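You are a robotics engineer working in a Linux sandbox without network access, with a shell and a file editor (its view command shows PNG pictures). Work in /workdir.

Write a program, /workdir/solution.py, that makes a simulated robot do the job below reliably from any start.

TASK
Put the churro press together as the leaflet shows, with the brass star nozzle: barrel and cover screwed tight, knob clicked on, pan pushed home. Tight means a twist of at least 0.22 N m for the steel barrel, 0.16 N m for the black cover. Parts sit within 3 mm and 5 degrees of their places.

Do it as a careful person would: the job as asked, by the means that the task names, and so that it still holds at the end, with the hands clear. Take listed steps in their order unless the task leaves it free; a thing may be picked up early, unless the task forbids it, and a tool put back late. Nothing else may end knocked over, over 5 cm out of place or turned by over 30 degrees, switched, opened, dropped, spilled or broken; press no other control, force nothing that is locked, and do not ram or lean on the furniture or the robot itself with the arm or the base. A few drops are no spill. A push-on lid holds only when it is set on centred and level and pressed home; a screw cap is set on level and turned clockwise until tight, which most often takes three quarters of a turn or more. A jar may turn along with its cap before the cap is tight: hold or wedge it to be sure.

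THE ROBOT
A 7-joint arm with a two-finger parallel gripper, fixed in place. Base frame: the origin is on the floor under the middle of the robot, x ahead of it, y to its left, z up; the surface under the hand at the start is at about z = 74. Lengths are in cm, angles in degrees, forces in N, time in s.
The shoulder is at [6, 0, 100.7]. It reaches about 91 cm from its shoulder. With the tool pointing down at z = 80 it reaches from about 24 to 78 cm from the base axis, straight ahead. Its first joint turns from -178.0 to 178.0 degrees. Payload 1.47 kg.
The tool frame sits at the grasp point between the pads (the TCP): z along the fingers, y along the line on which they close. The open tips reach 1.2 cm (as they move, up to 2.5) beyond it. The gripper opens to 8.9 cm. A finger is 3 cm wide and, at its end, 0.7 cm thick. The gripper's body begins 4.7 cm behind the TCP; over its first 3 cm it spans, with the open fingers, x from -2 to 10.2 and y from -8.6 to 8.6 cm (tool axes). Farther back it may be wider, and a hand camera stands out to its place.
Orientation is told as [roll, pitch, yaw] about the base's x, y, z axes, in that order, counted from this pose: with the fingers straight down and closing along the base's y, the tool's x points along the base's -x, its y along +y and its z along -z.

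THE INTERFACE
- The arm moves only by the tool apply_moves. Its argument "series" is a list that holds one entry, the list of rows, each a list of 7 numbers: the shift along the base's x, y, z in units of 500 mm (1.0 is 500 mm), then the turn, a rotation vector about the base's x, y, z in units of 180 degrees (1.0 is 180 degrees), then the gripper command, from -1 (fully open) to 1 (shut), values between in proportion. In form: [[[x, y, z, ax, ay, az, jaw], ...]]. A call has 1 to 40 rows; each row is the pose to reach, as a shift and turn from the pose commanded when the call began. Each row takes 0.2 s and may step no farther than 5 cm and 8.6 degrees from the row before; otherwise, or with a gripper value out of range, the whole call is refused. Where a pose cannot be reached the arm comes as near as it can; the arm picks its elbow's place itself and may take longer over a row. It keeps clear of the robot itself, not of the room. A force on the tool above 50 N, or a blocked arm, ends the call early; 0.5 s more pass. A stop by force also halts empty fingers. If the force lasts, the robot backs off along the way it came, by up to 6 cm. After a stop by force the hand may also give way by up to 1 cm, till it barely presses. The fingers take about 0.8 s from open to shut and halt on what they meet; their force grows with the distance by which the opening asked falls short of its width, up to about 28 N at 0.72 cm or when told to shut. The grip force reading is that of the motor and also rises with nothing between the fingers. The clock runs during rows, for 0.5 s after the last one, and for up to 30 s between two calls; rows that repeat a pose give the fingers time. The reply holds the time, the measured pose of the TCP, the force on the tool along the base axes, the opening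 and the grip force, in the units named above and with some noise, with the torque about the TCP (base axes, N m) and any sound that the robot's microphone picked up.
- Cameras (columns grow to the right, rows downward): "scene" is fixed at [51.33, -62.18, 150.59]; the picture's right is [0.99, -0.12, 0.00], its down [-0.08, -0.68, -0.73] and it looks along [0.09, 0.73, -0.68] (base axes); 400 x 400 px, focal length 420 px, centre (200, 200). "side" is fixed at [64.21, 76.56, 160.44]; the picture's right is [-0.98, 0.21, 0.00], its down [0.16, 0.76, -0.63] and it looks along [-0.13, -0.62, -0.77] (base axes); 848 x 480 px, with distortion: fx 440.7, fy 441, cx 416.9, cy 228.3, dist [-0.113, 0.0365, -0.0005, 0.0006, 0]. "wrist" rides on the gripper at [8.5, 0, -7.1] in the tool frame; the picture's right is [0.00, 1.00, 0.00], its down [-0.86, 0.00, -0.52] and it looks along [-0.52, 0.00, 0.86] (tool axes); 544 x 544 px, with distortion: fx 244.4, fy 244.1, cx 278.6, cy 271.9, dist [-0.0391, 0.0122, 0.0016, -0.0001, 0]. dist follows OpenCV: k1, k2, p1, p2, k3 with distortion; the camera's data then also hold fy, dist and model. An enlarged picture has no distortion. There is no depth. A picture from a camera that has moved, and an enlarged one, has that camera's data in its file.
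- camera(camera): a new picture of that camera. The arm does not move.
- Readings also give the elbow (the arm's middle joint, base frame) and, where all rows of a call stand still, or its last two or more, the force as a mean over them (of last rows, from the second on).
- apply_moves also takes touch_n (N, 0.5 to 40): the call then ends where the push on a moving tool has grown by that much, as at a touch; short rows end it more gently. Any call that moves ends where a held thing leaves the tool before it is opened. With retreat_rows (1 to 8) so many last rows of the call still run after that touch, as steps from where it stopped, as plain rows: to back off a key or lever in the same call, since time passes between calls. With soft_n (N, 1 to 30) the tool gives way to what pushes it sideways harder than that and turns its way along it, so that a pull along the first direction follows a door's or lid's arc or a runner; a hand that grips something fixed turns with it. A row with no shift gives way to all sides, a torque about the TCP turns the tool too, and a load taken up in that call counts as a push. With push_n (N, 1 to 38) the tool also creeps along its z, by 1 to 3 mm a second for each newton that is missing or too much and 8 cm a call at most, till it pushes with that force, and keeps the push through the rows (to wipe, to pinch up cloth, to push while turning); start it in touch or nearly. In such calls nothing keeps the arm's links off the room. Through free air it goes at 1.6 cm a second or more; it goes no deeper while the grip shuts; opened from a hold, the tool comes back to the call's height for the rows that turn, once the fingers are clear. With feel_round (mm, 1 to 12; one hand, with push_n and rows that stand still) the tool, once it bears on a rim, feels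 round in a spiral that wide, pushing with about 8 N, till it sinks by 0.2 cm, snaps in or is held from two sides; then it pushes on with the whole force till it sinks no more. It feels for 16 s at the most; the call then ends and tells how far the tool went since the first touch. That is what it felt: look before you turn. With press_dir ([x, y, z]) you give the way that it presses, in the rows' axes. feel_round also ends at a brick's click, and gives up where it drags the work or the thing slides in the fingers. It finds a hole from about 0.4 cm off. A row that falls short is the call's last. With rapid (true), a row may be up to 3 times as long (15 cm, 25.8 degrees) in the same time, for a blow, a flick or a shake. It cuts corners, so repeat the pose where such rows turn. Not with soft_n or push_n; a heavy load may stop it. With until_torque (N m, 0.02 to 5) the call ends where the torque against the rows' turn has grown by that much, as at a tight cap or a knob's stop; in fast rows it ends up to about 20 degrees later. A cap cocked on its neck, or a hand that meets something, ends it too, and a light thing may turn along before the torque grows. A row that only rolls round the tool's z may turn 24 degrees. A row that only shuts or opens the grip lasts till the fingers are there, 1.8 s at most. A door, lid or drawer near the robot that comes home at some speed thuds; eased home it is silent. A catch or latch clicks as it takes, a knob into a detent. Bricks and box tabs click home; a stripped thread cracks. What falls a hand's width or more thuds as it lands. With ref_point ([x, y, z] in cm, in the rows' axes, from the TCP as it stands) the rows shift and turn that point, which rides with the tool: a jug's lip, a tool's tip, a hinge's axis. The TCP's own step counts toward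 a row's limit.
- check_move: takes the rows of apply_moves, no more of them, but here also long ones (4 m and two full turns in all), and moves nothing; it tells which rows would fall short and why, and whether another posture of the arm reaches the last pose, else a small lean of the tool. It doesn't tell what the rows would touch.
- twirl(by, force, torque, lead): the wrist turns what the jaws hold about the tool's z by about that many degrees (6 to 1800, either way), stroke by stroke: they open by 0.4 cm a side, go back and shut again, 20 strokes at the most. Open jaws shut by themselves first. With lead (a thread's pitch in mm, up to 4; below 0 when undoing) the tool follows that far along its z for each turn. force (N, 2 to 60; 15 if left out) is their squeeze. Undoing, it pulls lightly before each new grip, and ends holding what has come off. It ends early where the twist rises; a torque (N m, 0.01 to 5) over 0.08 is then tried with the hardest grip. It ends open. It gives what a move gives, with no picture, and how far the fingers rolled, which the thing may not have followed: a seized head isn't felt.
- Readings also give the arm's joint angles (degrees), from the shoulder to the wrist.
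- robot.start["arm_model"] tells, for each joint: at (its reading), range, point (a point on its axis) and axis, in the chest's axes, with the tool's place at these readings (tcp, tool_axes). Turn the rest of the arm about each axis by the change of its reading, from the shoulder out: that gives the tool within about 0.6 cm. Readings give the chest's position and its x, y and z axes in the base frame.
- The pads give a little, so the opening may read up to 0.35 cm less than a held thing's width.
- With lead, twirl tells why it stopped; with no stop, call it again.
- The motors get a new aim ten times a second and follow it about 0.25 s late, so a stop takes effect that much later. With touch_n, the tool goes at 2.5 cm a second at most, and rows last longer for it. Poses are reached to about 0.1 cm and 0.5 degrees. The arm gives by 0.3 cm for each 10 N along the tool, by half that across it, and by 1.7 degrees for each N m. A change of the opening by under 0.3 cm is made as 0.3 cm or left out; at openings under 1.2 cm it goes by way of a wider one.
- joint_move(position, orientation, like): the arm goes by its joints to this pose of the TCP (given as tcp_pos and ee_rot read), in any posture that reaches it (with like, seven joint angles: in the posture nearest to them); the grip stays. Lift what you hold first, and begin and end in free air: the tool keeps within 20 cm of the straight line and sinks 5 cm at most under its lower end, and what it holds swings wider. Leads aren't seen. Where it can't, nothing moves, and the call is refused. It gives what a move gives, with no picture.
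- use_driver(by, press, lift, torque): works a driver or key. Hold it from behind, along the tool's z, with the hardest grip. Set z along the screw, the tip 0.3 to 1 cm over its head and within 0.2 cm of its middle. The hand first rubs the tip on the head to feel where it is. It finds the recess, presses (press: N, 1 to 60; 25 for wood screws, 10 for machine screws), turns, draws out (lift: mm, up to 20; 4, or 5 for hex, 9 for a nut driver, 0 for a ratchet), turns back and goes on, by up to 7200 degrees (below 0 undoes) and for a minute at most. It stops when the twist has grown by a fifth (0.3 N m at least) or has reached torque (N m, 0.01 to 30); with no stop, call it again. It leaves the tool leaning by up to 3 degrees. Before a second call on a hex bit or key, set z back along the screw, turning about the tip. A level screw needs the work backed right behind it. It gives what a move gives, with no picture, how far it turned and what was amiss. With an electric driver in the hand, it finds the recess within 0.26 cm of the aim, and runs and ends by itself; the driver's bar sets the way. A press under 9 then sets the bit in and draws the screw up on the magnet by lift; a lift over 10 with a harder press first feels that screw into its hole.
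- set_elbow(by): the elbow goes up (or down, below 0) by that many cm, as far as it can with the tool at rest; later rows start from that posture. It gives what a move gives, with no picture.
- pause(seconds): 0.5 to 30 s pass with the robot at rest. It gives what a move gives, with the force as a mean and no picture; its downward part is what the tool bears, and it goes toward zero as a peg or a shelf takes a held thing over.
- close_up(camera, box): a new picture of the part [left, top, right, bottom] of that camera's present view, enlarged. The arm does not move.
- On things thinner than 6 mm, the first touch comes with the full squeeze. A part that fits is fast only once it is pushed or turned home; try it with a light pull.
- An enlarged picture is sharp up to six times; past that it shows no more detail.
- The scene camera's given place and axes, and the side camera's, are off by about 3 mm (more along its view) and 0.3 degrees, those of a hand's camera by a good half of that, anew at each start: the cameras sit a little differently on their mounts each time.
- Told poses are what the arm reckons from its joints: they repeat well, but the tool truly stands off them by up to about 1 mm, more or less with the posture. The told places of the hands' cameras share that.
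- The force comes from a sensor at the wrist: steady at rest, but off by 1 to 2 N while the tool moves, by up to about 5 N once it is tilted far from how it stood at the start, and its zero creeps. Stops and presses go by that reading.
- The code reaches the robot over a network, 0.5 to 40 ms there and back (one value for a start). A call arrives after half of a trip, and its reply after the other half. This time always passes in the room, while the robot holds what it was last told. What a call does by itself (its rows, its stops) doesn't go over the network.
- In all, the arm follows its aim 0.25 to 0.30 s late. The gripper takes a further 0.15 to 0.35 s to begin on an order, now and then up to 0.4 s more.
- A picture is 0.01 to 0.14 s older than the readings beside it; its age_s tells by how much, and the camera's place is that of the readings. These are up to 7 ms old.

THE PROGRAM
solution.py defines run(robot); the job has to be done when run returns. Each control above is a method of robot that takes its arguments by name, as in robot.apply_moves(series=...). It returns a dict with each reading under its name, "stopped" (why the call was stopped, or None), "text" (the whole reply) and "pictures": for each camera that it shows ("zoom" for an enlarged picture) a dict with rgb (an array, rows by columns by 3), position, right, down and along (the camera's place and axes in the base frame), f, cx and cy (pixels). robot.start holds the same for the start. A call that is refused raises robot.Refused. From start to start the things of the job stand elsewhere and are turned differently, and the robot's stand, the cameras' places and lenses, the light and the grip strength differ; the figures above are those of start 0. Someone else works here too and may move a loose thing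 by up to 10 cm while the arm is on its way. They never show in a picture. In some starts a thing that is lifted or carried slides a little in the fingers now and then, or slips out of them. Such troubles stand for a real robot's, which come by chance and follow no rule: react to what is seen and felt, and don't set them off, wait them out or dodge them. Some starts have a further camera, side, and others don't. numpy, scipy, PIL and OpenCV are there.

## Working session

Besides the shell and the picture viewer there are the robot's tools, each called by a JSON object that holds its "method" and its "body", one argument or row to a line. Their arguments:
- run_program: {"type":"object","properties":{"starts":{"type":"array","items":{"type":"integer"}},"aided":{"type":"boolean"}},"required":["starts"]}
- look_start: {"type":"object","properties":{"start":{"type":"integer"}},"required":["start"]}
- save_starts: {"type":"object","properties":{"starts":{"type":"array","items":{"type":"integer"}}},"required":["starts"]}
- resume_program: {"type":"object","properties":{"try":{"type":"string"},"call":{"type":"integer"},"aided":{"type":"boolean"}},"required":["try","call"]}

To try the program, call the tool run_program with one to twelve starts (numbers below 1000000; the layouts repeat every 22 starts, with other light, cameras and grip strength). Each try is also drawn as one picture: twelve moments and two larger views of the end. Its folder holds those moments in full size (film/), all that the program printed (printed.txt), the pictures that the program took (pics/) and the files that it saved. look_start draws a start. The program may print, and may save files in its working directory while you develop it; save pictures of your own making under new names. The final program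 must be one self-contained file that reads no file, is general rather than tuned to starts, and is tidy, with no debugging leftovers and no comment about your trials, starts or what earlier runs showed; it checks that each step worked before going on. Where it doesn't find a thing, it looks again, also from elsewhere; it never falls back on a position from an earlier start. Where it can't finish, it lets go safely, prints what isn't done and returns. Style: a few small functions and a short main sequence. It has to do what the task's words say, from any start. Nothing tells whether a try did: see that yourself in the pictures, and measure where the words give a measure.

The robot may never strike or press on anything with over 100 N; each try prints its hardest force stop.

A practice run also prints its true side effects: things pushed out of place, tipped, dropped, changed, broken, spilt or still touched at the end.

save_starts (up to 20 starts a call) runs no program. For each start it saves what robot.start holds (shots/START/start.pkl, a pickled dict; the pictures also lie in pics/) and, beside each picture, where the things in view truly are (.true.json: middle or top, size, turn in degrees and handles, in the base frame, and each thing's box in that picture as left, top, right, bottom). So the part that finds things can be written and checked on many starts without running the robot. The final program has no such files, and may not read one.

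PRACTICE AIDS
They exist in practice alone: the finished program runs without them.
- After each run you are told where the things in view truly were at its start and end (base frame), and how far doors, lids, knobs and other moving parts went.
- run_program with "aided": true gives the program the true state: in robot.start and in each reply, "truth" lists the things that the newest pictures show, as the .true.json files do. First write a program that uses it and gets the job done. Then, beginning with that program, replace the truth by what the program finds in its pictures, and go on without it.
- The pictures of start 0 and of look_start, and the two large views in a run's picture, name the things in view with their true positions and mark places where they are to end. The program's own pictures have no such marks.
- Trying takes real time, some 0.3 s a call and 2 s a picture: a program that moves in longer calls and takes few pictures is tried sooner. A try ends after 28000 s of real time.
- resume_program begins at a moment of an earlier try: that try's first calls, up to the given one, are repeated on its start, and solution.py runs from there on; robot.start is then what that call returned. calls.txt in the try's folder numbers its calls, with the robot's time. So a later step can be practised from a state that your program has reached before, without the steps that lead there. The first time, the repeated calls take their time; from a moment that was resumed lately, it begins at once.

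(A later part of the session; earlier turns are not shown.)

```bash
cd /workdir && cat src/d_vision.py
```

```text
# ---------------------------------------------------------------- pictures

# How far a pose may be off: shifts and turns.
LEVEL = (0.5, 0.5, 0.001, 0.01, 0.01, 10)
RESTING = (0.5, 0.5, 0.1, 0.01, 0.01, 10)
ASKEW = (0.5, 0.5, 0.2, 3, 3, 10)
FREE = (0.5, 0.5, 0.5, 0.01, 0.01, 0.01)
IN_HAND = (0.3, 0.1, 0.3, 2, 4, 1)
ANYHOW = (1, 1, 1, 15, 15, 15)
NEARLY = (0.2, 0.2, 0.2, 3, 3, 3)


class View:
    """A picture without distortion, with the camera's true place and the solids that may hide a thing in it."""

    def __init__(self, image, camera, focal, centre, white, screens=None):
        self.image, self.camera, self.focal, self.centre, self.white = image, camera, focal, centre, white
        self.eye, self.size, self.tones = camera[:3, 3], np.array(image.shape[1::-1]), {}
        self.screens = screens

    @classmethod
    def of(cls, picture, mount_error, white=None):
        image, focal = picture["rgb"].astype(np.float32), picture["f"]
        centre = np.array([picture["cx"], picture["cy"]]) - 0.5
        if picture.get("dist") is not None:
            lens = np.array([[focal, 0, centre[0]], [0, picture["fy"], centre[1]], [0, 0, 1]])
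            plain = np.array([[focal, 0, centre[0]], [0, focal, centre[1]], [0, 0, 1]])
            image = cv2.undistort(image, lens, np.array(picture["dist"]), None, plain)
        camera = shift(*picture["position"])
        camera[:3, :3] = Rotation.from_matrix(np.c_[picture["right"], picture["down"], picture["along"]]).as_matrix()
        return cls(image, camera @ mount_error, focal, centre, white)

    def project(self, points):
        local = (points - self.eye) @ self.camera[:3, :3]
        return self.centre + self.focal * local[..., :2] / np.maximum(local[..., 2:], 0.1)

    def on_level(self, pixels, level):
        flat = (np.asarray(pixels) - self.centre) / self.focal
        rays = flat @ self.camera[:3, :2].T + self.camera[:3, 2]
        return self.eye + rays * (level - self.eye[2]) / np.minimum(rays[..., 2:], -0.01)

    def scale_at(self, point):
        """Pixels to the cm."""
        return self.focal / max((point - self.eye) @ self.camera[:3, 2], 1.0)

    def sees(self, points):
        pixels = self.project(points)
        inside = ((pixels > 2) & (pixels < self.size - 3)).all(-1)
        return inside & ~self.screens.hide(points, self.eye) if self.screens else inside

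    def behind(self, placed):
        view = copy.copy(self)
        view.screens = Solids(placed) if placed else None
        return view

    def reduced(self, point, scale):
        """The picture at no more than about so many pixels to the cm at a point; its grain keeps the sharpest edges."""
        factor = scale / self.scale_at(point)
        if factor > 0.8:
            return self
        weighted = self.grain * np.abs(self.grain) ** 3
        image, grain = (cv2.resize(layers, None, fx=factor, fy=factor, interpolation=cv2.INTER_AREA)
                        for layers in (self.image, np.dstack([weighted.real, weighted.imag, np.abs(self.grain) ** 3])))
        view = View(image, self.camera, self.focal * factor, (self.centre + 0.5) * factor - 0.5, self.white, self.screens)
        view.grain = (grain[..., 0] + 1j * grain[..., 1]) / (grain[..., 2] + 1e-9)
        return view

    @cached_property
    def colours(self):
        red, green, blue = np.moveaxis(np.log(cv2.GaussianBlur(self.image, (0, 0), 0.7) + 4), -1, 0)
        return np.stack([red - green, blue - green, (red + green + blue) / 3], -1)

    def likeness(self, tone):
        if tone not in self.tones:
            self.tones[tone] = np.exp(-0.5 * np.square(np.square((self.colours - self.white - tone[0]) / tone[1])).sum(-1))
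        return self.tones[tone]

    def covered(self, placed):
        """Mask of the pixels that some placed blocks fill."""
        mask = np.zeros(self.size[::-1], np.uint8)
        for pose, blocks in placed:
            for block in blocks:
                points = carry(pose, skin([block], 0.4 * max(block[3:])))
                points = points[(points - self.eye) @ self.camera[:3, 2] > 1]
                if len(points) > 2:
                    cv2.fillConvexPoly(mask, cv2.convexHull(np.int32(self.project(points))), 1)
        return cv2.dilate(mask, np.ones((5, 5), np.uint8)) > 0

    @cached_property
    def grain(self):
        """Edges as complex numbers: the angle is twice that of the gradient, the size nears 1 where it is clear."""
        logs = np.log(cv2.GaussianBlur(self.image, (0, 0), 0.7) + 15)
        slopes = (cv2.Sobel(logs, -1, 1, 0) + 1j * cv2.Sobel(logs, -1, 0, 1)) / 8
        return (slopes ** 2).mean(-1) / ((np.abs(slopes) ** 2).mean(-1) + 0.03 ** 2)

    def outline(self, shape, pose):
        """A shape's edge points in view, their pixels, the normals there, and the share that is in view."""
        points, along = shape.edges(carry(inverse(pose), self.eye), self.scale_at(pose[:3, 3]) > 36)
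        seen = self.sees(carry(pose, points))
        pixels, onward = (self.project(carry(pose, (points + step * along)[seen])) for step in (0, 0.01))
        return points[seen], pixels, unit(onward - pixels)[:, ::-1] * [1, -1], seen.sum() / max(len(seen), 1)

    def nearest_edges(self, pixels, normals, reach):
        """How far along its normal the best edge lies from each pixel, and how clear it is."""
        steps = np.arange(-reach - 2, reach + 2.1, 0.5)
        lines = pixels[:, None] + steps[:, None] * normals[:, None]
        sideways = normals[:, None, ::-1] * [1, -1]
        profiles = np.mean([cv2.remap(self.image, np.float32(lines + s * sideways), None, cv2.INTER_LINEAR,
                                      borderMode=cv2.BORDER_REPLICATE) for s in (-2, -1, 0, 1, 2)], 0)
        slopes = np.linalg.norm(gaussian_filter1d(profiles, 2, axis=1, order=1), axis=2)
        before, here, after = slopes[:, 3:-5], slopes[:, 4:-4], slopes[:, 5:-3]
        merit = np.sqrt(here) * np.exp(-(steps[4:-4] / reach) ** 2) * (here > before) * (here >= after)
        peak = np.arange(len(pixels)), merit.argmax(1)
        between = (after - before)[peak] / (np.abs(2 * here - before - after)[peak] + 1e-6)
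        contrast = (merit[peak] > 0) * here[peak] / (0.006 * (profiles.mean((1, 2)) + 40))
        return steps[4:-4][peak[1]] + 0.25 * np.clip(between, -1, 1), contrast ** 2 / (1 + contrast ** 2)


def sum_over(field, pixels, weights, reach):
    """Weighted mean of a field at some pixels, for every shift of them within the reach."""
    windows = sliding_window_view(np.pad(field, reach), (2 * reach + 1,) * 2)
    columns, rows = np.int32(pixels + 0.5).T
    return np.real(np.tensordot(weights, windows[rows, columns], 1)) / len(pixels)


def score_map(view, shape, pose, reach):
    """How well edges and colour agree with a pose, for every shift of its picture by up to so many pixels."""
    _, pixels, normals, share = view.outline(shape, pose)
    faces = carry(pose, shape.faces[shape.shows(shape.faces, carry(inverse(pose), view.eye))])
    faces = view.project(faces[view.sees(faces)])
    if share < 0.3 or len(faces) < 3 or len(pixels) < 10:
        return np.zeros((2 * reach + 1,) * 2)
    edges = sum_over(view.grain, pixels, (normals @ [1, -1j]) ** 2, reach)
    return edges * (0.3 + 0.7 * sum_over(view.likeness(shape.tone), faces, np.ones(len(faces)), reach)) * min(1, share + 0.3)


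def match(view, shape, pose, reach):
    """Shift a pose, by up to the reach, to where edges and colour agree best; gives (score, pose).

    The shift is level, unless the camera looks almost level itself.
    """
    middle = carry(pose, shape.middle)
    reach = int(reach * view.scale_at(middle))
    scores = score_map(view, shape, pose, reach)
    peak = (np.array(np.unravel_index(scores.argmax(), scores.shape))[::-1] - reach) * scores.any()
    if unit(view.eye - middle)[2] < 0.4:
        return scores.max(), shift(*view.camera[:3, :2] @ peak / view.scale_at(middle)) @ pose
    return scores.max(), shift(*view.on_level(view.project(middle) + peak, middle[2]) - middle) @ pose


def match_in_space(views, shape, pose, reach):
    """Shift a pose any way, by up to the reach, to where several views agree best; gives (score, pose)."""
    middle, scores = carry(pose, shape.middle), 0.0
    steps = np.linspace(-reach, reach, 3 + 2 * int(reach * views[0].scale_at(middle)))
    shifts = np.stack(np.meshgrid(steps, steps, steps), -1).reshape(-1, 3)
    for view in views:
        columns, rows = np.int32(np.round(view.project(middle + shifts) - view.project(middle))).T
        pixels = np.abs([columns, rows]).max()
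        scores += score_map(view, shape, pose, pixels)[rows + pixels, columns + pixels] / len(views)
    scores *= shape.lowest(pose) + shifts[:, 2] > TABLE - 0.3 - 0.1 * shape.span
    return scores.max(), shift(*shifts[scores.argmax()]) @ pose


def refine(views, shape, pose, doubt, reach=0.25, axes=np.eye(3)):
    """Fit a pose to the edges in some views; doubt bounds its shift and turn along the axes. Gives (agreement, pose)."""
    middle, first = carry(pose, shape.middle), pose
    scale, change = views[0].scale_at(middle), np.zeros(6)

    def changed(by):
        return shift(*axes @ by[:3]) @ about(middle, turn(axes @ by[3:])) @ first

    def misses(by):
        moved = changed(by)
        found = np.vstack([view.project(carry(moved, points)) for view, (points, *_) in outlines])
        return ((found - pixels) * normals).sum(1) - offsets

    for width in np.geomspace(max(reach * scale, 3), 2.5, 5):
        outlines = [(view, outline) for view in views if len((outline := view.outline(shape, pose))[0]) >= 15]
        if not outlines:
            return 0.0, pose
        pixels, normals = (np.vstack([outline[i] for _, outline in outlines]) for i in (1, 2))
        offsets, clear = np.hstack([view.nearest_edges(*outline[1:3], round(width)) for view, outline in outlines])
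        slopes = np.array([misses(change + step) - misses(change) for step in 0.01 * np.eye(6)]).T / 0.01
        for narrowing in (0.6, 0.4, 0.3, 0.3):
            miss = misses(change)
            weights = clear / (1 + (miss / (narrowing * width)) ** 2) ** 2 * 30 / len(miss) / (0.3 * width) ** 2
            normal = slopes.T * weights @ slopes + np.diag(1 / np.square(doubt))
            change = change - np.linalg.solve(normal, slopes.T @ (weights * miss) + change / np.square(doubt))
        pose = changed(change)
    return np.mean(clear * (np.abs(misses(change)) < max(1.2, 0.03 * scale))), pose


def likely_spots(view, shape, allowed, count):
    """Places where a shape's colour and edges gather."""
    size = 0.6 * shape.span * view.scale_at(view.on_level(view.centre, TABLE))
    tone = view.likeness(shape.tone) * allowed
    evidence = cv2.GaussianBlur(np.float32(tone), (0, 0), size / 2)
    evidence *= cv2.GaussianBlur(np.float32(np.abs(view.grain) * tone), (0, 0), size / 2)
    floor = max(0.002, 0.05 * evidence.max())
    for _ in range(count):
        _, peak, _, spot = cv2.minMaxLoc(evidence)
        if peak < floor:
            return
        cv2.circle(evidence, spot, int(2 * size), 0, -1)
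        yield view.on_level(spot, TABLE + min(shape.height / 2, 2.5))


def ways_to_lie(shape):
    for lean in shape.leans:
        period = 360 if lean % 180 else 1 if shape.round else 180
        for yaw in range(0, period, 15 if shape.span > 4 else 30):
            yield lean, yaw


def detect(view, shape, spot, level_at):
    """The best way in which a thing can lie flat near a spot; gives (score, pose)."""
    found, plain = [], view.behind(None)
    guesses = [match(plain, shape, shape.resting(*spot[:2], level_at(spot), *way), 1 + 0.6 * shape.span)
               for way in ways_to_lie(shape)]
    for pose in foremost(guesses, 4):
        middle = carry(pose, shape.middle)
        settled = view.on_level(view.project(middle), middle[2] + level_at(middle) - shape.lowest(pose))
        pose = match(view, shape, shift(*settled - middle) @ pose, 1.0)[1]
        pose = refine([view], shape, pose, LEVEL, 0.6)[1]
        found.append((match(view, shape, pose, 0.15)[0] * (1 if tilt(pose) < 5 else 0.9), pose))
    return best(found)


def all_ways(shape):
    """Turns of a shape about its middle, spread evenly over all that differ."""
    step = 15 if shape.round else 18
    for lean, spin in itertools.product(range(0, 181, step), range(0, 1 if shape.round else 180, step)):
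        for yaw in np.linspace(0, 360, 1 + int(360 / step * np.sin(np.radians(lean))), endpoint=False):
            yield turn(UP, yaw) @ turn(Y, lean) @ turn(UP, spin) @ shift(*-shape.middle)


def unlike(shape, poses, count):
    """The first so many of some poses that are turned clearly apart."""
    kept = []
    for pose in poses:
        if all(pose[:, 2] @ other[:, 2] < 0.93 or not shape.round and abs(pose[:, 0] @ other[:, 0]) < 0.93 for other in kept):
            kept.append(pose)
            if len(kept) == count:
                break
    return kept


def weigh(views, coarse, shape, pose):
    """Fit a pose to each view by itself; gives the weight of the evidence, the score and the mean pose."""
    fits = [refine([view], shape, pose, NEARLY, 0.15) for view in views]
    scores = np.array([agreement * match(view, shape, fit, 0.1)[0] for view, (agreement, fit) in zip(coarse, fits)])
    counts = np.array([len(view.outline(shape, pose)[0]) for view in views]) + 1
    weights = np.square(scores) + 1e-9
    moves = [np.r_[carry(fit - pose, shape.middle), turn_between(pose, fit)] for _, fit in fits]
    move = np.average(moves, 0, weights)
    pose = shift(*move[:3]) @ about(carry(pose, shape.middle), turn(move[3:])) @ pose
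    scores *= np.exp(-min(shape.lowest(pose) - TABLE + 0.3, 0) ** 2 / 0.5)
    return scores @ counts ** 0.4, np.average(scores, weights=counts), pose


def recognise(views, shape, spot):
    """How a thing lies near a spot, any way up and at any height, from views from several sides; gives (score, pose)."""
    rough = [view.reduced(spot, 16 / shape.span).behind(None) for view in views]
    coarse = [view.reduced(spot, 30 / shape.span ** 0.5) for view in views]
    guesses, found = [match_in_space(rough, shape, shift(*spot) @ way, 2 + 0.3 * shape.span) for way in all_ways(shape)], []
    for pose in unlike(shape, foremost(guesses, None), 20):
        pose = refine(views, shape, pose, ANYHOW, 0.12 * shape.span)[1]
        pose = match_in_space(coarse, shape, pose, 0.2 * shape.span)[1]
        found.append(weigh(views, coarse, shape, refine(coarse, shape, pose, ANYHOW, 0.06 * shape.span)[1]))
    nearby = [best(found)[2] @ about(shape.middle, turn((x, y, 0), 2.5)) for x in range(-2, 3) for y in range(-2, 3)]
    for pose in foremost([match_in_space(coarse, shape, pose, 0.7) for pose in nearby], 4):
        found.append(weigh(views, coarse, shape, pose))
    return best(found)[1:]


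def table_colour(view):
    """The colour of the table in an overview: that of its bluer pixels."""
    colours = view.colours[:view.size[1] // 2].reshape(-1, 3)
    blueness = colours[:, 1] - colours[:, 0]
    return np.median(colours[blueness > np.percentile(blueness, 95) - 0.15], axis=0)


def table_corners(view):
    """The pixels at the corners of the stretch of table that an overview shows."""
    bare = cv2.morphologyEx(np.uint8(view.likeness(BARE) > 0.5), cv2.MORPH_OPEN, np.ones((7, 7), np.uint8))
    patches = cv2.findContours(bare, cv2.RETR_EXTERNAL, cv2.CHAIN_APPROX_SIMPLE)[0]
    return cv2.convexHull(max(patches, key=cv2.contourArea))[:, 0] if patches else np.int32([view.centre])


def table_mask(view):
    return cv2.fillConvexPoly(np.zeros(view.size[::-1], np.uint8), table_corners(view), 1) > 0


def leaflet_foot(view):
    """The long straight border between table and paper; gives (score, pose of its middle)."""
    ahead, across = np.meshgrid(np.arange(65, 110, 0.25), np.arange(-60, 60, 0.5), indexing="ij")
    grid, found = np.stack([ahead, across, np.full_like(ahead, TABLE)], -1), []
    for yaw in range(-30, 31):
        turned = about((85, 0, 0), turn(UP, yaw))
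        pixels = np.float32(view.project(carry(turned, grid)))
        bare, paper = (cv2.blur(cv2.remap(np.float32(view.likeness(tone)), pixels, None, cv2.INTER_LINEAR), (1, 4))
                       for tone in (BARE, PAPER))
        border = cv2.blur(np.roll(bare, 2, axis=0) * np.roll(paper, -2, axis=0), (2 * LEAFLET_WIDTH, 1))
        found.append((border.max(), turned @ shift(*grid[np.unravel_index(border.argmax(), border.shape)])))
    return best(found)
```

```bash
cd /workdir && cat src/e_scene.py src/g_moves.py
```

```text
# ---------------------------------------------------------------- what is where

OVERVIEWS = [(50, 32), (72, 7), (50, -18)]
MORE_OVERVIEWS = [(68, -25), (68, 38), (42, 5), (58, 10), (42, -30), (42, 45)]
FAINT, FAIR = 0.18, 0.28  # scores of a match
SURE, EXACT = 0.5, 0.75  # agreements of a fit
SLIDE = 4.5  # how far a part may slide in the fingers


class Scene:
    """The things as last seen, and the looking that keeps them up to date."""

    def __init__(self, arm):
        self.arm = arm
        self.mount_error, self.white, self.view = np.eye(4), None, None
        self.table = self.stand = self.leaflet = None
        self.loose, self.fitted = {}, {}
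        self.held = self.in_hand = self.plan = None
        self.shunned = []

    def placed(self, but=()):
        """Every known thing that is not in the hand, as (pose, blocks)."""
        things = {**self.loose, **self.fitted}
        placed = [(pose, SHAPES[name].blocks) for name, pose in things.items() if name not in but]
        if self.stand is not None:
            pieces = {"stand": (self.stand, STAND), "plate": (self.stand @ shift(PLATE_MIDDLE), PLATE.blocks)}
            placed += [piece for name, piece in pieces.items() if name not in but]
        if self.leaflet is not None:
            placed.append((self.leaflet, LEAFLET))
        return placed

    def hand(self):
        return [(self.arm.pose, PALM + finger_blocks(self.arm.gap))]

    def screens(self, name):
        """What may hide a thing from the camera."""
        held = [(self.arm.pose @ self.in_hand, SHAPES[self.held].blocks)] if self.held not in (None, name) else []
        return self.hand() + held + self.placed((name,))

    def level_at(self, point):
        if self.stand is not None:
            x, y, _ = carry(inverse(self.stand), point)
            if abs(x - PLATE_MIDDLE) < 9 and abs(y) < 7:
                return TABLE + PLATE_TOP
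        return TABLE

    def doubt(self, name, pose):
        """The height of a thing that lies flat on the table or the plate is known."""
        return LEVEL if abs(SHAPES[name].lowest(pose) - self.level_at(carry(pose, SHAPES[name].middle))) < 0.03 else RESTING

    def inside_table(self, point):
        return cv2.pointPolygonTest(self.table, (float(point[0]), float(point[1])), True)

    def picture(self):
        picture = self.arm.ask("camera", camera="wrist")["pictures"]["wrist"]
        view = View.of(picture, self.mount_error, self.white)
        if self.white is None:
            self.white = view.white = table_colour(view)
        return view

    def close_up(self, name, points, margin):
        """An enlarged picture of a thing, that holds some points."""
        pixels = self.arm.wrist_pixels(np.vstack([points + margin * way for way in (X, -X, Y, -Y)]))
        size = self.arm.picture_size
        half = np.clip(np.ptp(pixels, axis=0).max() / 2, size / 12, size / 2)
        middle = np.clip((pixels.min(0) + pixels.max(0)) / 2, half, size - half)
        picture = self.arm.ask("close_up", camera="wrist", box=[int(value) for value in (*middle - half, *middle + half)])
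        self.view = View.of(picture["pictures"]["zoom"], self.mount_error, self.white).behind(self.screens(name))
        return self.view

    def measure(self, name, shape, pose, doubt, reach=1.0, axes=np.eye(3)):
        """Fit a shape that is within the reach of a pose to a close-up; gives (agreement, pose)."""
        view = self.close_up(name, carry(pose, shape.skin), reach)
        coarse = view.reduced(carry(pose, shape.middle), 40 / shape.span ** 0.5)
        matched = match(coarse, shape, pose, reach)[1]
        guesses = refine([coarse], shape, matched, doubt, 0.3, axes)[1], matched, pose
        return best(refine([view], shape, guess, doubt, 0.1, axes) for guess in guesses)

    def measure_slid(self):
        """Fit the held part, which may have slid down between the pads and swung there; gives (agreement, pose)."""
        shape, tool = SHAPES[self.held], self.arm.pose
        pose, down = tool @ self.in_hand, unit(tool[2, 1] * tool[:3, 1] - UP)
        view = self.close_up(self.held, np.vstack([carry(pose, shape.skin) + slide * down for slide in (0, SLIDE)]), 0.5)
        coarse = view.reduced(carry(pose, shape.middle), 40 / shape.span ** 0.5)
        guesses = [shift(*slide * down) @ about(tool[:3, 3], turn(tool[:3, 1], swing)) @ pose
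                   for slide in np.arange(0, SLIDE, 0.4) for swing in range(-20, 21, 10)]
        guesses = foremost([match(coarse, shape, guess, 0.3) for guess in guesses], 5)
        guesses = [refine([coarse], shape, guess, IN_HAND, 0.4, tool[:3, :3])[1] for guess in guesses]
        return best(refine([view], shape, guess, IN_HAND, 0.1, tool[:3, :3]) for guess in guesses)

    def inspect(self, name, pose):
        """Tell from a close-up how a thing lies near a pose; gives (score, pose)."""
        shape = SHAPES[name]
        view = self.close_up(name, carry(pose, shape.skin), 2.5)
        coarse = view.reduced(carry(pose, shape.middle), 30 / shape.span ** 0.5)
        if shape.lowest(pose) > TABLE + 3:
            pose = match(coarse, shape, pose, 1.0)[1]
        else:
            pose = detect(coarse, shape, carry(pose, shape.middle), self.level_at)[1]
        flat = refine([view], shape, pose, self.doubt(name, pose), 0.2)
        askew = refine([view], shape, refine([coarse], shape, pose, ASKEW, 0.6)[1], ASKEW, 0.2)
        agreement, pose = askew if askew[0] > flat[0] + 0.15 and shape.lowest(askew[1]) > TABLE - 0.2 else flat
        return agreement * match(coarse, shape, pose, 0.2)[0] * self.has_room(name, pose), pose

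    def has_room(self, name, pose):
        """Whether a thing could lie in a pose: up on the press, or neither in nor on top of another thing."""
        points = carry(pose, SHAPES[name].skin)
        points[:, 2] = SHAPES[name].lowest(pose) + 0.9
        others = Solids(FURNITURE + self.placed((name,)))
        return points[0, 2] > TABLE + 4 or np.mean(others.distance(points) < -0.05) < 0.3

    def search(self, view, name, on_stand=False):
        """Guesses, as (score, pose), of where a thing lies in an overview, away from the known things."""
        shape, but = SHAPES[name], (name, "stand", "plate") if on_stand else (name,)
        allowed = table_mask(view) & ~view.covered(view.hand + self.placed(but))
        guesses = [detect(view.behind(view.hand + self.placed((name,))), shape, spot, self.level_at)
                   for spot in likely_spots(view, shape, allowed, 4)]
        return sorted((guess for guess in guesses if self.has_room(name, guess[1])), key=lambda guess: -guess[0])[:2]

    def take_stock(self, views, names):
        """Find things in some overviews; the surest claims its place first."""
        guesses = {name: self.best_guess(views, name) for name in names}
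        while guesses:
            name = max(guesses, key=lambda key: guesses[key][0])
            score, pose = guesses.pop(name)
            if score < FAIR:
                return
            self.loose[name] = pose
            taken = Solids([(pose, SHAPES[name].blocks)])
            for other, (_, guess) in guesses.items():
                if guess is not None and taken.distance(carry(guess, SHAPES[other].skin)).min() < 0:
                    guesses[other] = self.best_guess(views, other)

    def best_guess(self, views, name):
        guesses = [pose for view in views for _, pose in self.search(view, name)]
        return best((self.support(views, name, pose) or 0.0, pose) for pose in guesses)

    def support(self, views, name, pose):
        """How well the overviews that show a pose bear it out; None if none shows it."""
        views = [view.behind(view.hand + self.placed((name,))) for view in views]
        scores = [match(view, SHAPES[name], pose, 0.6)[0] for view in views if view.outline(SHAPES[name], pose)[3] > 0.6]
        return np.mean(scores) if scores else None

    def refresh(self, view):
        """Look for the things that are missing, or that an overview does not show where they were."""
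        doubted = {name: pose for name, pose in self.loose.items() if (self.support([view], name, pose) or 1) < FAINT}
        self.loose = {name: pose for name, pose in self.loose.items() if name not in doubted}
        self.take_stock([view], [name for name in SHAPES if name not in (*self.loose, *self.fitted)])
        self.loose = doubted | self.loose

    def overview(self):
        view = self.picture().behind(self.hand())
        view.hand = self.hand()
        return view

    def find_table(self, views):
        corners = np.vstack([view.on_level(table_corners(view), TABLE)[:, :2] for view in views])
        self.table = cv2.convexHull(np.float32(corners))

    def find_stand(self, views):
        found = []
        for view in views:
            for spot in likely_spots(view, PLATE, table_mask(view), 2):
                score, plate = detect(view, PLATE, spot, lambda _: TABLE)
                for yaw in (0, 180):
                    stand = shift(*plate[:2, 3], TABLE) @ turn(UP, heading(plate[:, 0]) + yaw) @ shift(-PLATE_MIDDLE)
                    found.append((score * match(view, BOSS, stand @ shift(z=BOSS_TOP - BOSS.height), 0.8)[0], stand))
        score, stand = best(found)
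        self.stand = stand if score > FAIR ** 2 else None
        return self.stand is not None

    def find_leaflet(self, views):
        score, foot = best(leaflet_foot(view) for view in views)
        self.leaflet = foot @ turn(Y, LEAFLET_LEAN) if score > 0.15 else None
# ---------------------------------------------------------------- moving about

STRAY = 10  # how far a loose thing may have been moved unseen


def raised(kinematics, tool, height):
    """The tool's pose at no less than a height, drawn in as far as the reach demands."""
    tool = shift(z=max(0, height - tool[2, 3])) @ tool
    while height > TABLE and kinematics.slack(tool) < 1:
        tool = shift(*-unit(tool[:3, 3] * [1, 1, 0])) @ tool
    return tool


def straightened(kinematics, start, end, splits):
    """Postures from one to another, with more in between that keep the tool on an even course."""
    if not splits:
        return [start, end]
    poses = np.array([kinematics.forward(joints)[0] for joints in (start, end, (start + end) / 2)])
    first, last, middle = Rotation.from_matrix(poses[:, :3, :3]).as_quat()
    wanted = (poses[0] + poses[1]) / 2
    wanted[:2, 3] = unit(unit(poses[:2, :2, 3]).sum(0)) * np.hypot(*poses[:2, :2, 3].T).mean()
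    wanted[:3, :3] = Rotation.from_quat(first * np.sign(first @ middle) + last * np.sign(last @ middle)).as_matrix()
    if (half := kinematics.solve(wanted, (start + end) / 2)) is None:
        return [start, end]
    return straightened(kinematics, start, half, splits - 1) + straightened(kinematics, half, end, splits - 1)[1:]


def way_is_clear(scene, postures, solids, least, ample):
    """Whether hand, load and arm keep their distance along some postures; near the ends less will do."""
    arm, rooms, places = scene.arm, [], []
    points = np.vstack([HAND_SKIN, finger_skin(round(arm.gap, 1))] +
                       ([carry(scene.in_hand, SHAPES[scene.held].skin)] if scene.held else []))
    for start, end in zip(postures, postures[1:]):
        for joints in np.linspace(start, end, 3 + int(np.abs(end - start).max() / 3)):
            tool, balls = arm.kinematics.links(joints)
            rooms.append(min(solids.room(carry(tool, points)), solids.room(balls, 10) - LINK_RADIUS))
            places.append(tool[:3, 3])
            if rooms[-1] < least:
                return False
    needs = [0.7 * rooms[i] - 0.1 + 0.15 * np.linalg.norm(np.array(places) - places[i], axis=1) for i in (0, -1)]
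    return (rooms >= np.minimum(np.minimum(*needs), ample)).all()


def clear_leg(scene, start, end, *room):
    ways = (straightened(scene.arm.kinematics, start, end, splits) for splits in range(3))
    return next((way[1:] for way in ways if way_is_clear(scene, way, *room)), None)


def maybe_taken(scene):
    """The room that loose parts may take up by now: anywhere near where they were seen, or anywhere at all."""
    unseen = max([3] + [SHAPES[name].height for name in PARTS if name not in (*scene.loose, *scene.fitted, scene.held)])
    placed = [(shift(z=unseen) @ pose, blocks) for pose, blocks in FURNITURE]
    for name in PARTS.keys() & scene.loose.keys():
        x, y, z = carry(scene.loose[name], SHAPES[name].skin).T
        placed.append((shift(x.mean(), y.mean()), [drum(STRAY + np.hypot(np.ptp(x), np.ptp(y)) / 2, TABLE, z.max())]))
    return placed


def route(scene, tool, ample=3.5):
    """Postures that lead to a pose, no higher than it takes to clear what is in between."""
    arm, kinematics = scene.arm, scene.arm.kinematics
    near = Solids(FURNITURE + scene.placed()), -2, 0.6 * ample
    far = Solids(maybe_taken(scene) + scene.placed()), 0.5, ample
    if (goal := kinematics.solve(tool)) is None:
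        return None
    for height in (TABLE, *range(82, 125, 3)):
        up, over = raised(kinematics, arm.pose, height), raised(kinematics, tool, height)
        way = [arm.joints, arm.joints if distance(up, arm.pose) < 0.01 else kinematics.solve(up, arm.joints),
               kinematics.solve(over, goal), goal]
        if any(joints is None for joints in way):
            continue
        legs = zip(way, way[1:], (near, far if distance(up, over) > 10 else near, near))
        legs = [clear_leg(scene, start, end, *room) for start, end, room in legs if np.abs(end - start).max() > 0.1]
        if all(legs):
            return sum(legs, [])
    return route(scene, tool, ample - 1.2) if ample > 2 else None


def travel(scene, tool):
    if (postures := route(scene, tool)) is None:
        raise Setback("no clear way for the arm")
    for joints in postures:
        scene.arm.swing(joints)


def viewpoint(point, far, yaw, slant=0.0):
    """The tool's pose with the camera that far from a point, looking down at it and back by the slant."""
    axes = tool_axes(yaw, CAMERA_LEAN - slant)
    return shift(*point + far * carry(axes @ turn(Y, -CAMERA_LEAN), -UP)) @ axes @ shift(*-CAMERA)


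def each_view(scene, tools):
    """Go to each of some poses of the tool in turn, leaving out those that the arm has no way to."""
    for tool in tools:
        if np.hypot(*tool[:2, 3]) > 30 and route(scene, tool) is not None:
            travel(scene, tool)
            yield tool


def overviews(scene, places):
    tools = [viewpoint(np.array([x, y, TABLE]), 42, heading([x - 6, y])) for x, y in places]
    return (scene.overview() for _ in each_view(scene, tools))


def sides(scene, point, far):
    ways = (0, 22), (0, -22), (60, 22), (-60, 22), (60, -22), (-60, -22), (0, -40)
    return each_view(scene, [viewpoint(point, far, heading(point) + aside, slant) for aside, slant in ways])


def survey(scene):
    """Find the stand, the leaflet and the loose things."""
    views = list(overviews(scene, OVERVIEWS))
    more = overviews(scene, MORE_OVERVIEWS)
    while not scene.find_stand(views):
        views.append(next(more, None))
        if views[-1] is None:
            raise Setback("the stand is nowhere to be seen")
    scene.find_table(views)
    scene.find_leaflet(views)
    scene.take_stock(views, SHAPES)
    while len(scene.loose) < len(SHAPES) and (view := next(more, None)):
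        scene.refresh(view)


def confirm(scene, name):
    """Look at a part and its neighbours from close by; tells whether it lies where it is thought to."""
    for _ in itertools.islice(sides(scene, carry(scene.loose[name], SHAPES[name].middle), 30), 3):
        scene.refresh(scene.overview())
        score, pose = scene.inspect(name, scene.loose[name])
        if score > FAIR:
            scene.loose[name] = pose
            return True
    del scene.loose[name]
    return False


def locate(scene, name):
    """Make sure where and how a part lies; search the table and the press for it if need be."""
    last = scene.loose.get(name, scene.arm.pose)
    if name in scene.loose and confirm(scene, name):
        return
    for view in overviews(scene, sorted(OVERVIEWS + MORE_OVERVIEWS, key=lambda xy: np.hypot(*(xy - last[:2, 3])))):
        guesses = [pose for on_stand in (False, True) for score, pose in scene.search(view, name, on_stand) if score > FAINT]
        guesses = [scene.inspect(name, pose) for pose in (*guesses, on_press(scene, name, PARTS[name].seat))]
        score, pose = best(guesses)
        if score > FAINT:
            scene.loose[name] = pose
            if confirm(scene, name):
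                return
    raise Setback(f"the {name} is nowhere to be seen")


def calibrate(scene):
    """Find how the camera sits on its mount, and where the boss is, from views of the boss from three sides."""
    top, rows, sights = shift(z=BOSS_TOP), [], []
    for yaw, aside, back in ((-80, 2, 3), (0, 0, -2), (80, -2, 3)):
        boss = scene.stand @ top
        travel(scene, shift(*boss[:3, 3]) @ tool_axes(heading(boss[:, 3]) + yaw) @ shift(-2 - back, aside, -5))
        agreement, seen = scene.measure("stand", BORE, boss, FREE)
        if agreement < 0.8:
            raise Setback("the boss is not clear to see")
        ray = unit(seen[:3, 3] - scene.view.eye)
        weights = np.eye(3) - 0.7 * np.outer(ray, ray)
        rows.append(weights @ np.c_[np.eye(3)[:, :2], -scene.view.camera[:3, :3]])
        sights.append(weights @ (seen[:3, 3] - boss[2, 3] * UP))
    x, y, *error = np.linalg.lstsq(np.vstack(rows), np.hstack(sights), rcond=None)[0]
    scene.stand[:2, 3] = x, y
    scene.mount_error += error
```

```bash
cd /workdir && cat src/f_plan.py src/h_hands.py
```

```text
# ---------------------------------------------------------------- planning

PAD_POINTS = list(itertools.product((0, -0.5, 0.5, -1, 1), (1.5, 0.95, 0.7, 0.45, 0.25)))
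LINK_RADIUS = 4.6
HOVER = 4.0  # over the table, before a part is set down


@dataclass(frozen=True)
class Plan:
    """Take a part from the start pose to the goal pose, with the tool at the hold in the part's own frame."""
    cost: float
    hold: np.ndarray = None
    opening: float = 0.0
    start: np.ndarray = None
    goal: np.ndarray = None
    final: bool = False


@cache
def holds(name):
    """The ways to hold a part, as (cost, hold, opening), the firmest first."""
    part, shape, found = PARTS[name], SHAPES[name], []
    surface = np.vstack([shape.faces, *(corner[0] for corner in shape.corners)])
    for (rank, grip), lean, (aside, depth) in itertools.product(enumerate(part.grips), part.leans, PAD_POINTS):
        hold = shift(*grip) @ tool_axes(0, lean) @ shift(-aside, 0, depth - tip_reach(part.width))
        if Solids([(hold, PALM + finger_blocks(part.width + 0.3))]).room(surface) > 0.03:
            cost = 0.1 * rank + 0.6 * abs(aside) + 0.7 / depth
            found += [(cost, hold, part.width + 1.6), (cost + 0.8, hold, part.width + 0.8)]
    return sorted(found, key=lambda way: way[0])


class Site:
    """A pose of a part, and how well the hand can work there."""

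    def __init__(self, scene, name, poses, final=False):
        part, self.kinematics, self.shunned = PARTS[name], scene.arm.kinematics, scene.shunned
        self.width, self.poses = part.width, np.array(poses)
        self.before = shift(*approach(scene, name)) if final else shift(z=HOVER)
        supports = ("plate", "stand", *scene.fitted) if final else ("plate",) * (scene.level_at(poses[0][:3, 3]) > TABLE)
        self.solids = Solids(FURNITURE + scene.placed((name,)))
        self.neighbours = Solids([(shift(z=-1000), PLATE.blocks)] + scene.placed((name, *supports)))

    def cheapest(self, hold, opening, bound):
        """The cheapest of the poses for a hold, as (cost, pose), if one costs less than the bound."""
        tools, choice = self.poses @ hold, None
        costs = self.rough_costs(tools, opening, bound)
        for index in np.argsort(costs):
            if costs[index] >= bound:
                break
            if (cost := costs[index] + self.closer_cost(tools[index], opening, bound - costs[index])) < bound:
                bound, choice = cost, self.poses[index]
        return bound, choice

    def rough_costs(self, tools, opening, bound):
        slack = np.minimum(self.kinematics.slack(self.before @ tools), self.kinematics.slack(tools))
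        lean = np.degrees(np.arccos(np.clip(-tools[:, 2, 2], -1, 1)))
        outward = (unit(np.cross(tools[:, :3, 1], -UP)) * unit(tools[:, :3, 3] * [1, 1, 0])).sum(1)
        costs = (lean / 35) ** 2 + (tools[:, 2, 1] / 0.2) ** 2 + 0.4 * (1 - outward) + 0.5 / np.maximum(slack, 0.1)
        costs += 5 * np.minimum(unit(CAMERA) @ tools[:, 2, :3].T - 0.3, 0) ** 2
        for tool in self.shunned:
            costs += 1.5 * (np.abs(tools - tool) < [0.4, 0.4, 0.4, 2]).all((1, 2))
        costs[(slack < 0.4) | (lean > 85) | (costs > bound)] = np.inf
        fair = np.flatnonzero(np.isfinite(costs))
        if len(fair):
            tips = [(x, side * (gap / 2 + out), tip_reach(gap), 1) for gap, out in ((self.width, 0), (opening, 0.7))
                    for side in (-1, 1) for x in (-PAD, 0, PAD)]
            points = (tools[fair] @ np.transpose(tips)).transpose(0, 2, 1)[..., :3].reshape(-1, 3)
            costs[fair[self.solids.distance(points).reshape(len(fair), -1).min(1) < 0.11]] = np.inf
        return costs

    def closer_cost(self, tool, opening, bound):
        fingers, cost = carry(tool, finger_skin(opening)), 0.0
        for solids, points, least, ample in ((self.neighbours, fingers, 0.2, 1.5), (self.solids, fingers, 0.11, 0.11),
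                                             (self.solids, carry(tool, HAND_SKIN), 0.4, 2.5)):
            room = min(solids.room(points - back * tool[:3, 2], ample) for back in (0, 3, 6))
            cost += 0.7 / max(room, least) - 0.7 / ample
            if room < least or cost > bound:
                return np.inf
        postures = [self.kinematics.solve(pose) for pose in (tool, self.before @ tool)]
        if any(joints is None for joints in postures) or np.abs(postures[0] - postures[1]).max() > 45:
            return np.inf
        if self.solids.room(self.kinematics.links(postures[0])[1], 10) < LINK_RADIUS + 1:
            return np.inf
        return cost + max(((joints[3:] / [160, 120, 110, 160]) ** [24, 2, 4, 6]).sum() + np.exp(-(joints[5] / 12) ** 2)
                          for joints in postures)


def approach(scene, name):
    """From a part's place to where it is held just before it goes in."""
    return 0.3 * UP - PAN_RUN * scene.stand[:3, 0] if name == "pan" else (PARTS[name].entry - PARTS[name].seat + 0.3) * UP


def spun(name, pose, rolls=(0,)):
    """The poses in which a part looks the same, also tipped up over either side."""
    shape = SHAPES[name]
    tipped = [about((0, -np.sign(roll) * (shape.radius + shape.core[1]), 0), turn(X, roll)) for roll in rolls]
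    return [pose @ turn(UP, yaw) @ tip for yaw in range(0, 360, 15 if shape.round else 180) for tip in tipped]


def free_spot(scene, name, near):
    """A place on the table within easy reach, well away from other things."""
    spots = np.array([(x, y, TABLE + 1) for x in range(38, 64, 2) for y in range(-40, 45, 2)
                      if 42 < np.hypot(x, y) < 64 and scene.inside_table((x, y)) > 5 + SHAPES[name].span])
    if not len(spots):
        raise Setback("no free spot on the table")
    room = np.minimum(Solids(scene.placed((name,))).distance(spots), 8 + SHAPES[name].span)
    way = np.linalg.norm(spots - near[:3, 3], axis=1) + np.linalg.norm(spots - scene.stand[:3, 3], axis=1)
    return spots[np.argmax(room - 0.04 * way - 0.2 * np.abs(np.hypot(*spots.T[:2]) - 54)), :2]


def handy_poses(name, spot, lean):
    """Poses on a spot from which a part is easy to take again: the pan endwise, no part with its top far away."""
    yaws = (-15, 0, 15, 165, 180, 195) if name == "pan" else range(75, 286, 15) if lean % 180 else range(0, 360, 15)
    level = TABLE + 0.9 * (lean in PARTS[name].halfway)
    return [SHAPES[name].resting(*spot, level, lean, heading(spot) + yaw) @ turn(UP, roll)
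            for yaw in yaws for roll in ((0, 180) if lean % 180 else (0,))]


def on_press(scene, name, height):
    return scene.stand @ shift(PAN_HOME if name == "pan" else 0, 0, height)


def make_plan(scene, name, detour):
    """The best next move of a part: to its place, or at the cost of a detour to where and how it is easier to take.

    With no cost for a detour, the part is only to be moved aside.
    """
    part, shape, lying = PARTS[name], SHAPES[name], scene.loose[name]
    spot, plan = free_spot(scene, name, lying), Plan(detour + 45)
    goals = [(0, spun(name, on_press(scene, name, part.seat)), True)] if detour else []
    goals += [(detour + 12 * np.ceil(lean / 100) + lean / 30, handy_poses(name, spot, lean), False)
              for lean in (*shape.leans, *part.halfway) if lean < tilt(lying) + 20]
    for extra, poses, final in goals:
        source = Site(scene, name, spun(name, lying, (0,) if final and name == "pan" else part.rolls))
        target = Site(scene, name, poses, final)
        for cost, hold, opening in holds(name):
            if extra + cost > plan.cost:
                break
            if final and part.twist and np.abs(hold[:2, 2:]).max() > 0.01:
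                continue
            left = plan.cost - extra - cost
            if np.isfinite(target.rough_costs(target.poses @ hold, opening, left)).any():
                taking, start = source.cheapest(hold, opening, left)
                putting, goal = target.cheapest(hold, opening, left - taking) if start is not None else (0, None)
                if goal is not None:
                    plan = Plan(extra + cost + taking + putting, hold, opening, start, goal, final)
    if plan.hold is None:
        raise Setback(f"no way to take the {name}")
    return plan


def hemmed_in(scene, name):
    """Whether the press, as it will stand when a part's turn comes, leaves no good way to take that part."""
    earlier, later = list(itertools.takewhile(lambda other: other != name, PARTS)), copy.copy(scene)
    if name not in scene.loose or distance(scene.loose[name], scene.stand) > 18:
        return False
    later.fitted = {other: on_press(scene, other, PARTS[other].home) for other in earlier}
    later.loose = {other: pose for other, pose in scene.loose.items() if other not in earlier}
    try:
        return make_plan(later, name, 0).cost > make_plan(scene, name, 0).cost + 3
    except Setback:
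        return True
# ---------------------------------------------------------------- taking and putting

def back_off(arm, by=4.0):
    goal = arm.pose @ shift(z=-by)
    if not arm.slide(goal):
        arm.slide(goal)


def held_pose(scene):
    return scene.arm.pose @ scene.in_hand


def bring(scene, pose, **options):
    """Take the held part straight to a pose; tells whether nothing stopped it."""
    free = scene.arm.slide(pose @ inverse(scene.in_hand), **options)
    if "left the tool" in scene.arm.reading["text"]:
        raise Setback(f"the {scene.held} has slipped out")
    return free


def unscrew(arm):
    """Undo the held part until it is off its thread."""
    for _ in range(3):
        if "come off" in arm.call("twirl", by=-1440, lead=-10 * THREAD_PITCH)["text"]:
            return
    arm.grip(0)


def lift(scene):
    """Draw the held part off the table, or out of the press."""
    part = PARTS[scene.held]
    x, y, z = carry(inverse(scene.stand), held_pose(scene)[:3, 3])
    if part.twist and np.hypot(x, y) < 1 and part.home - 1 < z < part.seat + 0.25:
        unscrew(scene.arm)
    ways = [max(part.entry + 1 - z, 1) * UP if np.hypot(x, y) < 2 else 3 * UP]
    if scene.held == "pan" and x > PAN_HOME - PAN_RUN and abs(y) < 2:
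        ways = [(PAN_HOME - PAN_RUN - 2 - x) * scene.stand[:3, 0] + 0.2 * UP, 3 * UP]
    if not all(bring(scene, shift(*way) @ held_pose(scene), pace=0.5, touch_n=15) for way in ways):
        raise Setback(f"the {scene.held} is caught")


def pinpoint(scene, name):
    """Measure a loose part from close by, until two looks agree."""
    for _ in range(3):
        before = scene.loose[name]
        agreement, pose = scene.measure(name, SHAPES[name], before, scene.doubt(name, before))
        if agreement < SURE:
            break
        scene.loose[name] = pose
        if distance(before, pose) < 0.4:
            return
    raise Setback(f"the {name} is not where it was")


def take(scene, name, plan):
    """Look once more from close by, grip the part and lift it."""
    arm, part = scene.arm, PARTS[name]
    scene.plan, grasp = plan, inverse(scene.loose[name]) @ plan.start @ plan.hold
    arm.grip(plan.opening)
    depth = min(tip_reach(part.width) - carry(inverse(plan.hold), SHAPES[name].skin)[:, 2].min(), 5)
    travel(scene, plan.start @ plan.hold @ shift(z=-depth - 2.5))
    pinpoint(scene, name)
    tool = scene.loose[name] @ grasp
    if not all(arm.slide(tool @ shift(z=-back), touch_n=5) for back in (depth + 0.7, 0.5, 0)) and distance(arm.pose, tool) > 0.3:
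        back_off(arm)
        raise Setback(f"the fingers met something at the {name}")
    arm.grip(0)
    if abs(arm.gap - part.width) > 0.5:
        arm.grip(plan.opening)
        back_off(arm)
        raise Setback(f"the fingers missed the {name}")
    del scene.loose[name]
    scene.held, scene.in_hand = name, shift(*carry(inverse(arm.pose), tool[:3, 3]) * [1, 0, 1]) @ inverse(plan.hold)
    lift(scene)


def see_hold(scene):
    """See how the held part sits in the fingers; tells whether that is plain."""
    name, tool = scene.held, scene.arm.pose
    agreement, pose = scene.measure(name, SHAPES[name], held_pose(scene), IN_HAND, 0.5, tool[:3, :3])
    if agreement < EXACT and (slid := scene.measure_slid())[0] > agreement + 0.05:
        agreement, pose = slid
    if agreement > SURE:
        scene.in_hand = inverse(tool) @ pose
    return agreement > SURE


def check_hold(scene):
    """Make sure of the held part, and make up for it if it has slid."""
    meant = held_pose(scene)
    if abs(scene.arm.gap - PARTS[scene.held].width) > 0.5 or not see_hold(scene):
        raise Setback(f"the {scene.held} has slipped")
    if distance(meant, held_pose(scene)) > 0.5:
        bring(scene, meant, touch_n=6)


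def let_go(scene):
    opening = max(scene.plan.opening, min(scene.arm.gap + 0.8, FULL_GAP))
    depth = tip_reach(opening) - carry(scene.in_hand, SHAPES[scene.held].skin)[:, 2].min()
    scene.arm.grip(opening)
    scene.held = None
    back_off(scene.arm, min(depth, 5) + 2)


def lower(scene, goal):
    """Lower the held part until it bears on the table, and leave it there."""
    name = scene.held
    if bring(scene, shift(z=0.8) @ goal, pace=0.5, touch_n=4):
        bring(scene, shift(z=-1.5) @ goal, pace=0.15, touch_n=3)
    let_go(scene)
    scene.loose[name] = goal


def set_down(scene, goal):
    travel(scene, shift(z=HOVER) @ goal @ inverse(scene.in_hand))
    check_hold(scene)
    lower(scene, goal)


def put_back(scene):
    """Put the held part down the way up that it lay before, however it may have slid in the fingers."""
    see_hold(scene)
    lift(scene)
    spot, before = free_spot(scene, scene.held, scene.arm.pose), scene.plan.start
    way_up = turn(UP, heading(spot) - heading(before[:, 3])) @ before
    way_up = shift(*-carry(way_up, SHAPES[scene.held].middle)) @ way_up
    goal = shift(*spot, TABLE - SHAPES[scene.held].lowest(way_up)) @ way_up
    travel(scene, shift(z=6) @ goal @ inverse(scene.in_hand))
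    lower(scene, goal)


def free_hand(scene):
    """After a setback: get rid of what is still held, and keep in mind which grasp it was."""
    if scene.plan:
        scene.shunned += [scene.plan.start @ scene.plan.hold, scene.plan.goal @ scene.plan.hold]
    for way in (put_back, put_back, let_go):
        if scene.arm.call("pause", seconds=1.5)["finger_gap"] < 0.3 or not scene.held:
            break
        try:
            way(scene)
        except Setback as trouble:
            print(f"Setback: {trouble}.")
    scene.held = scene.plan = None
```

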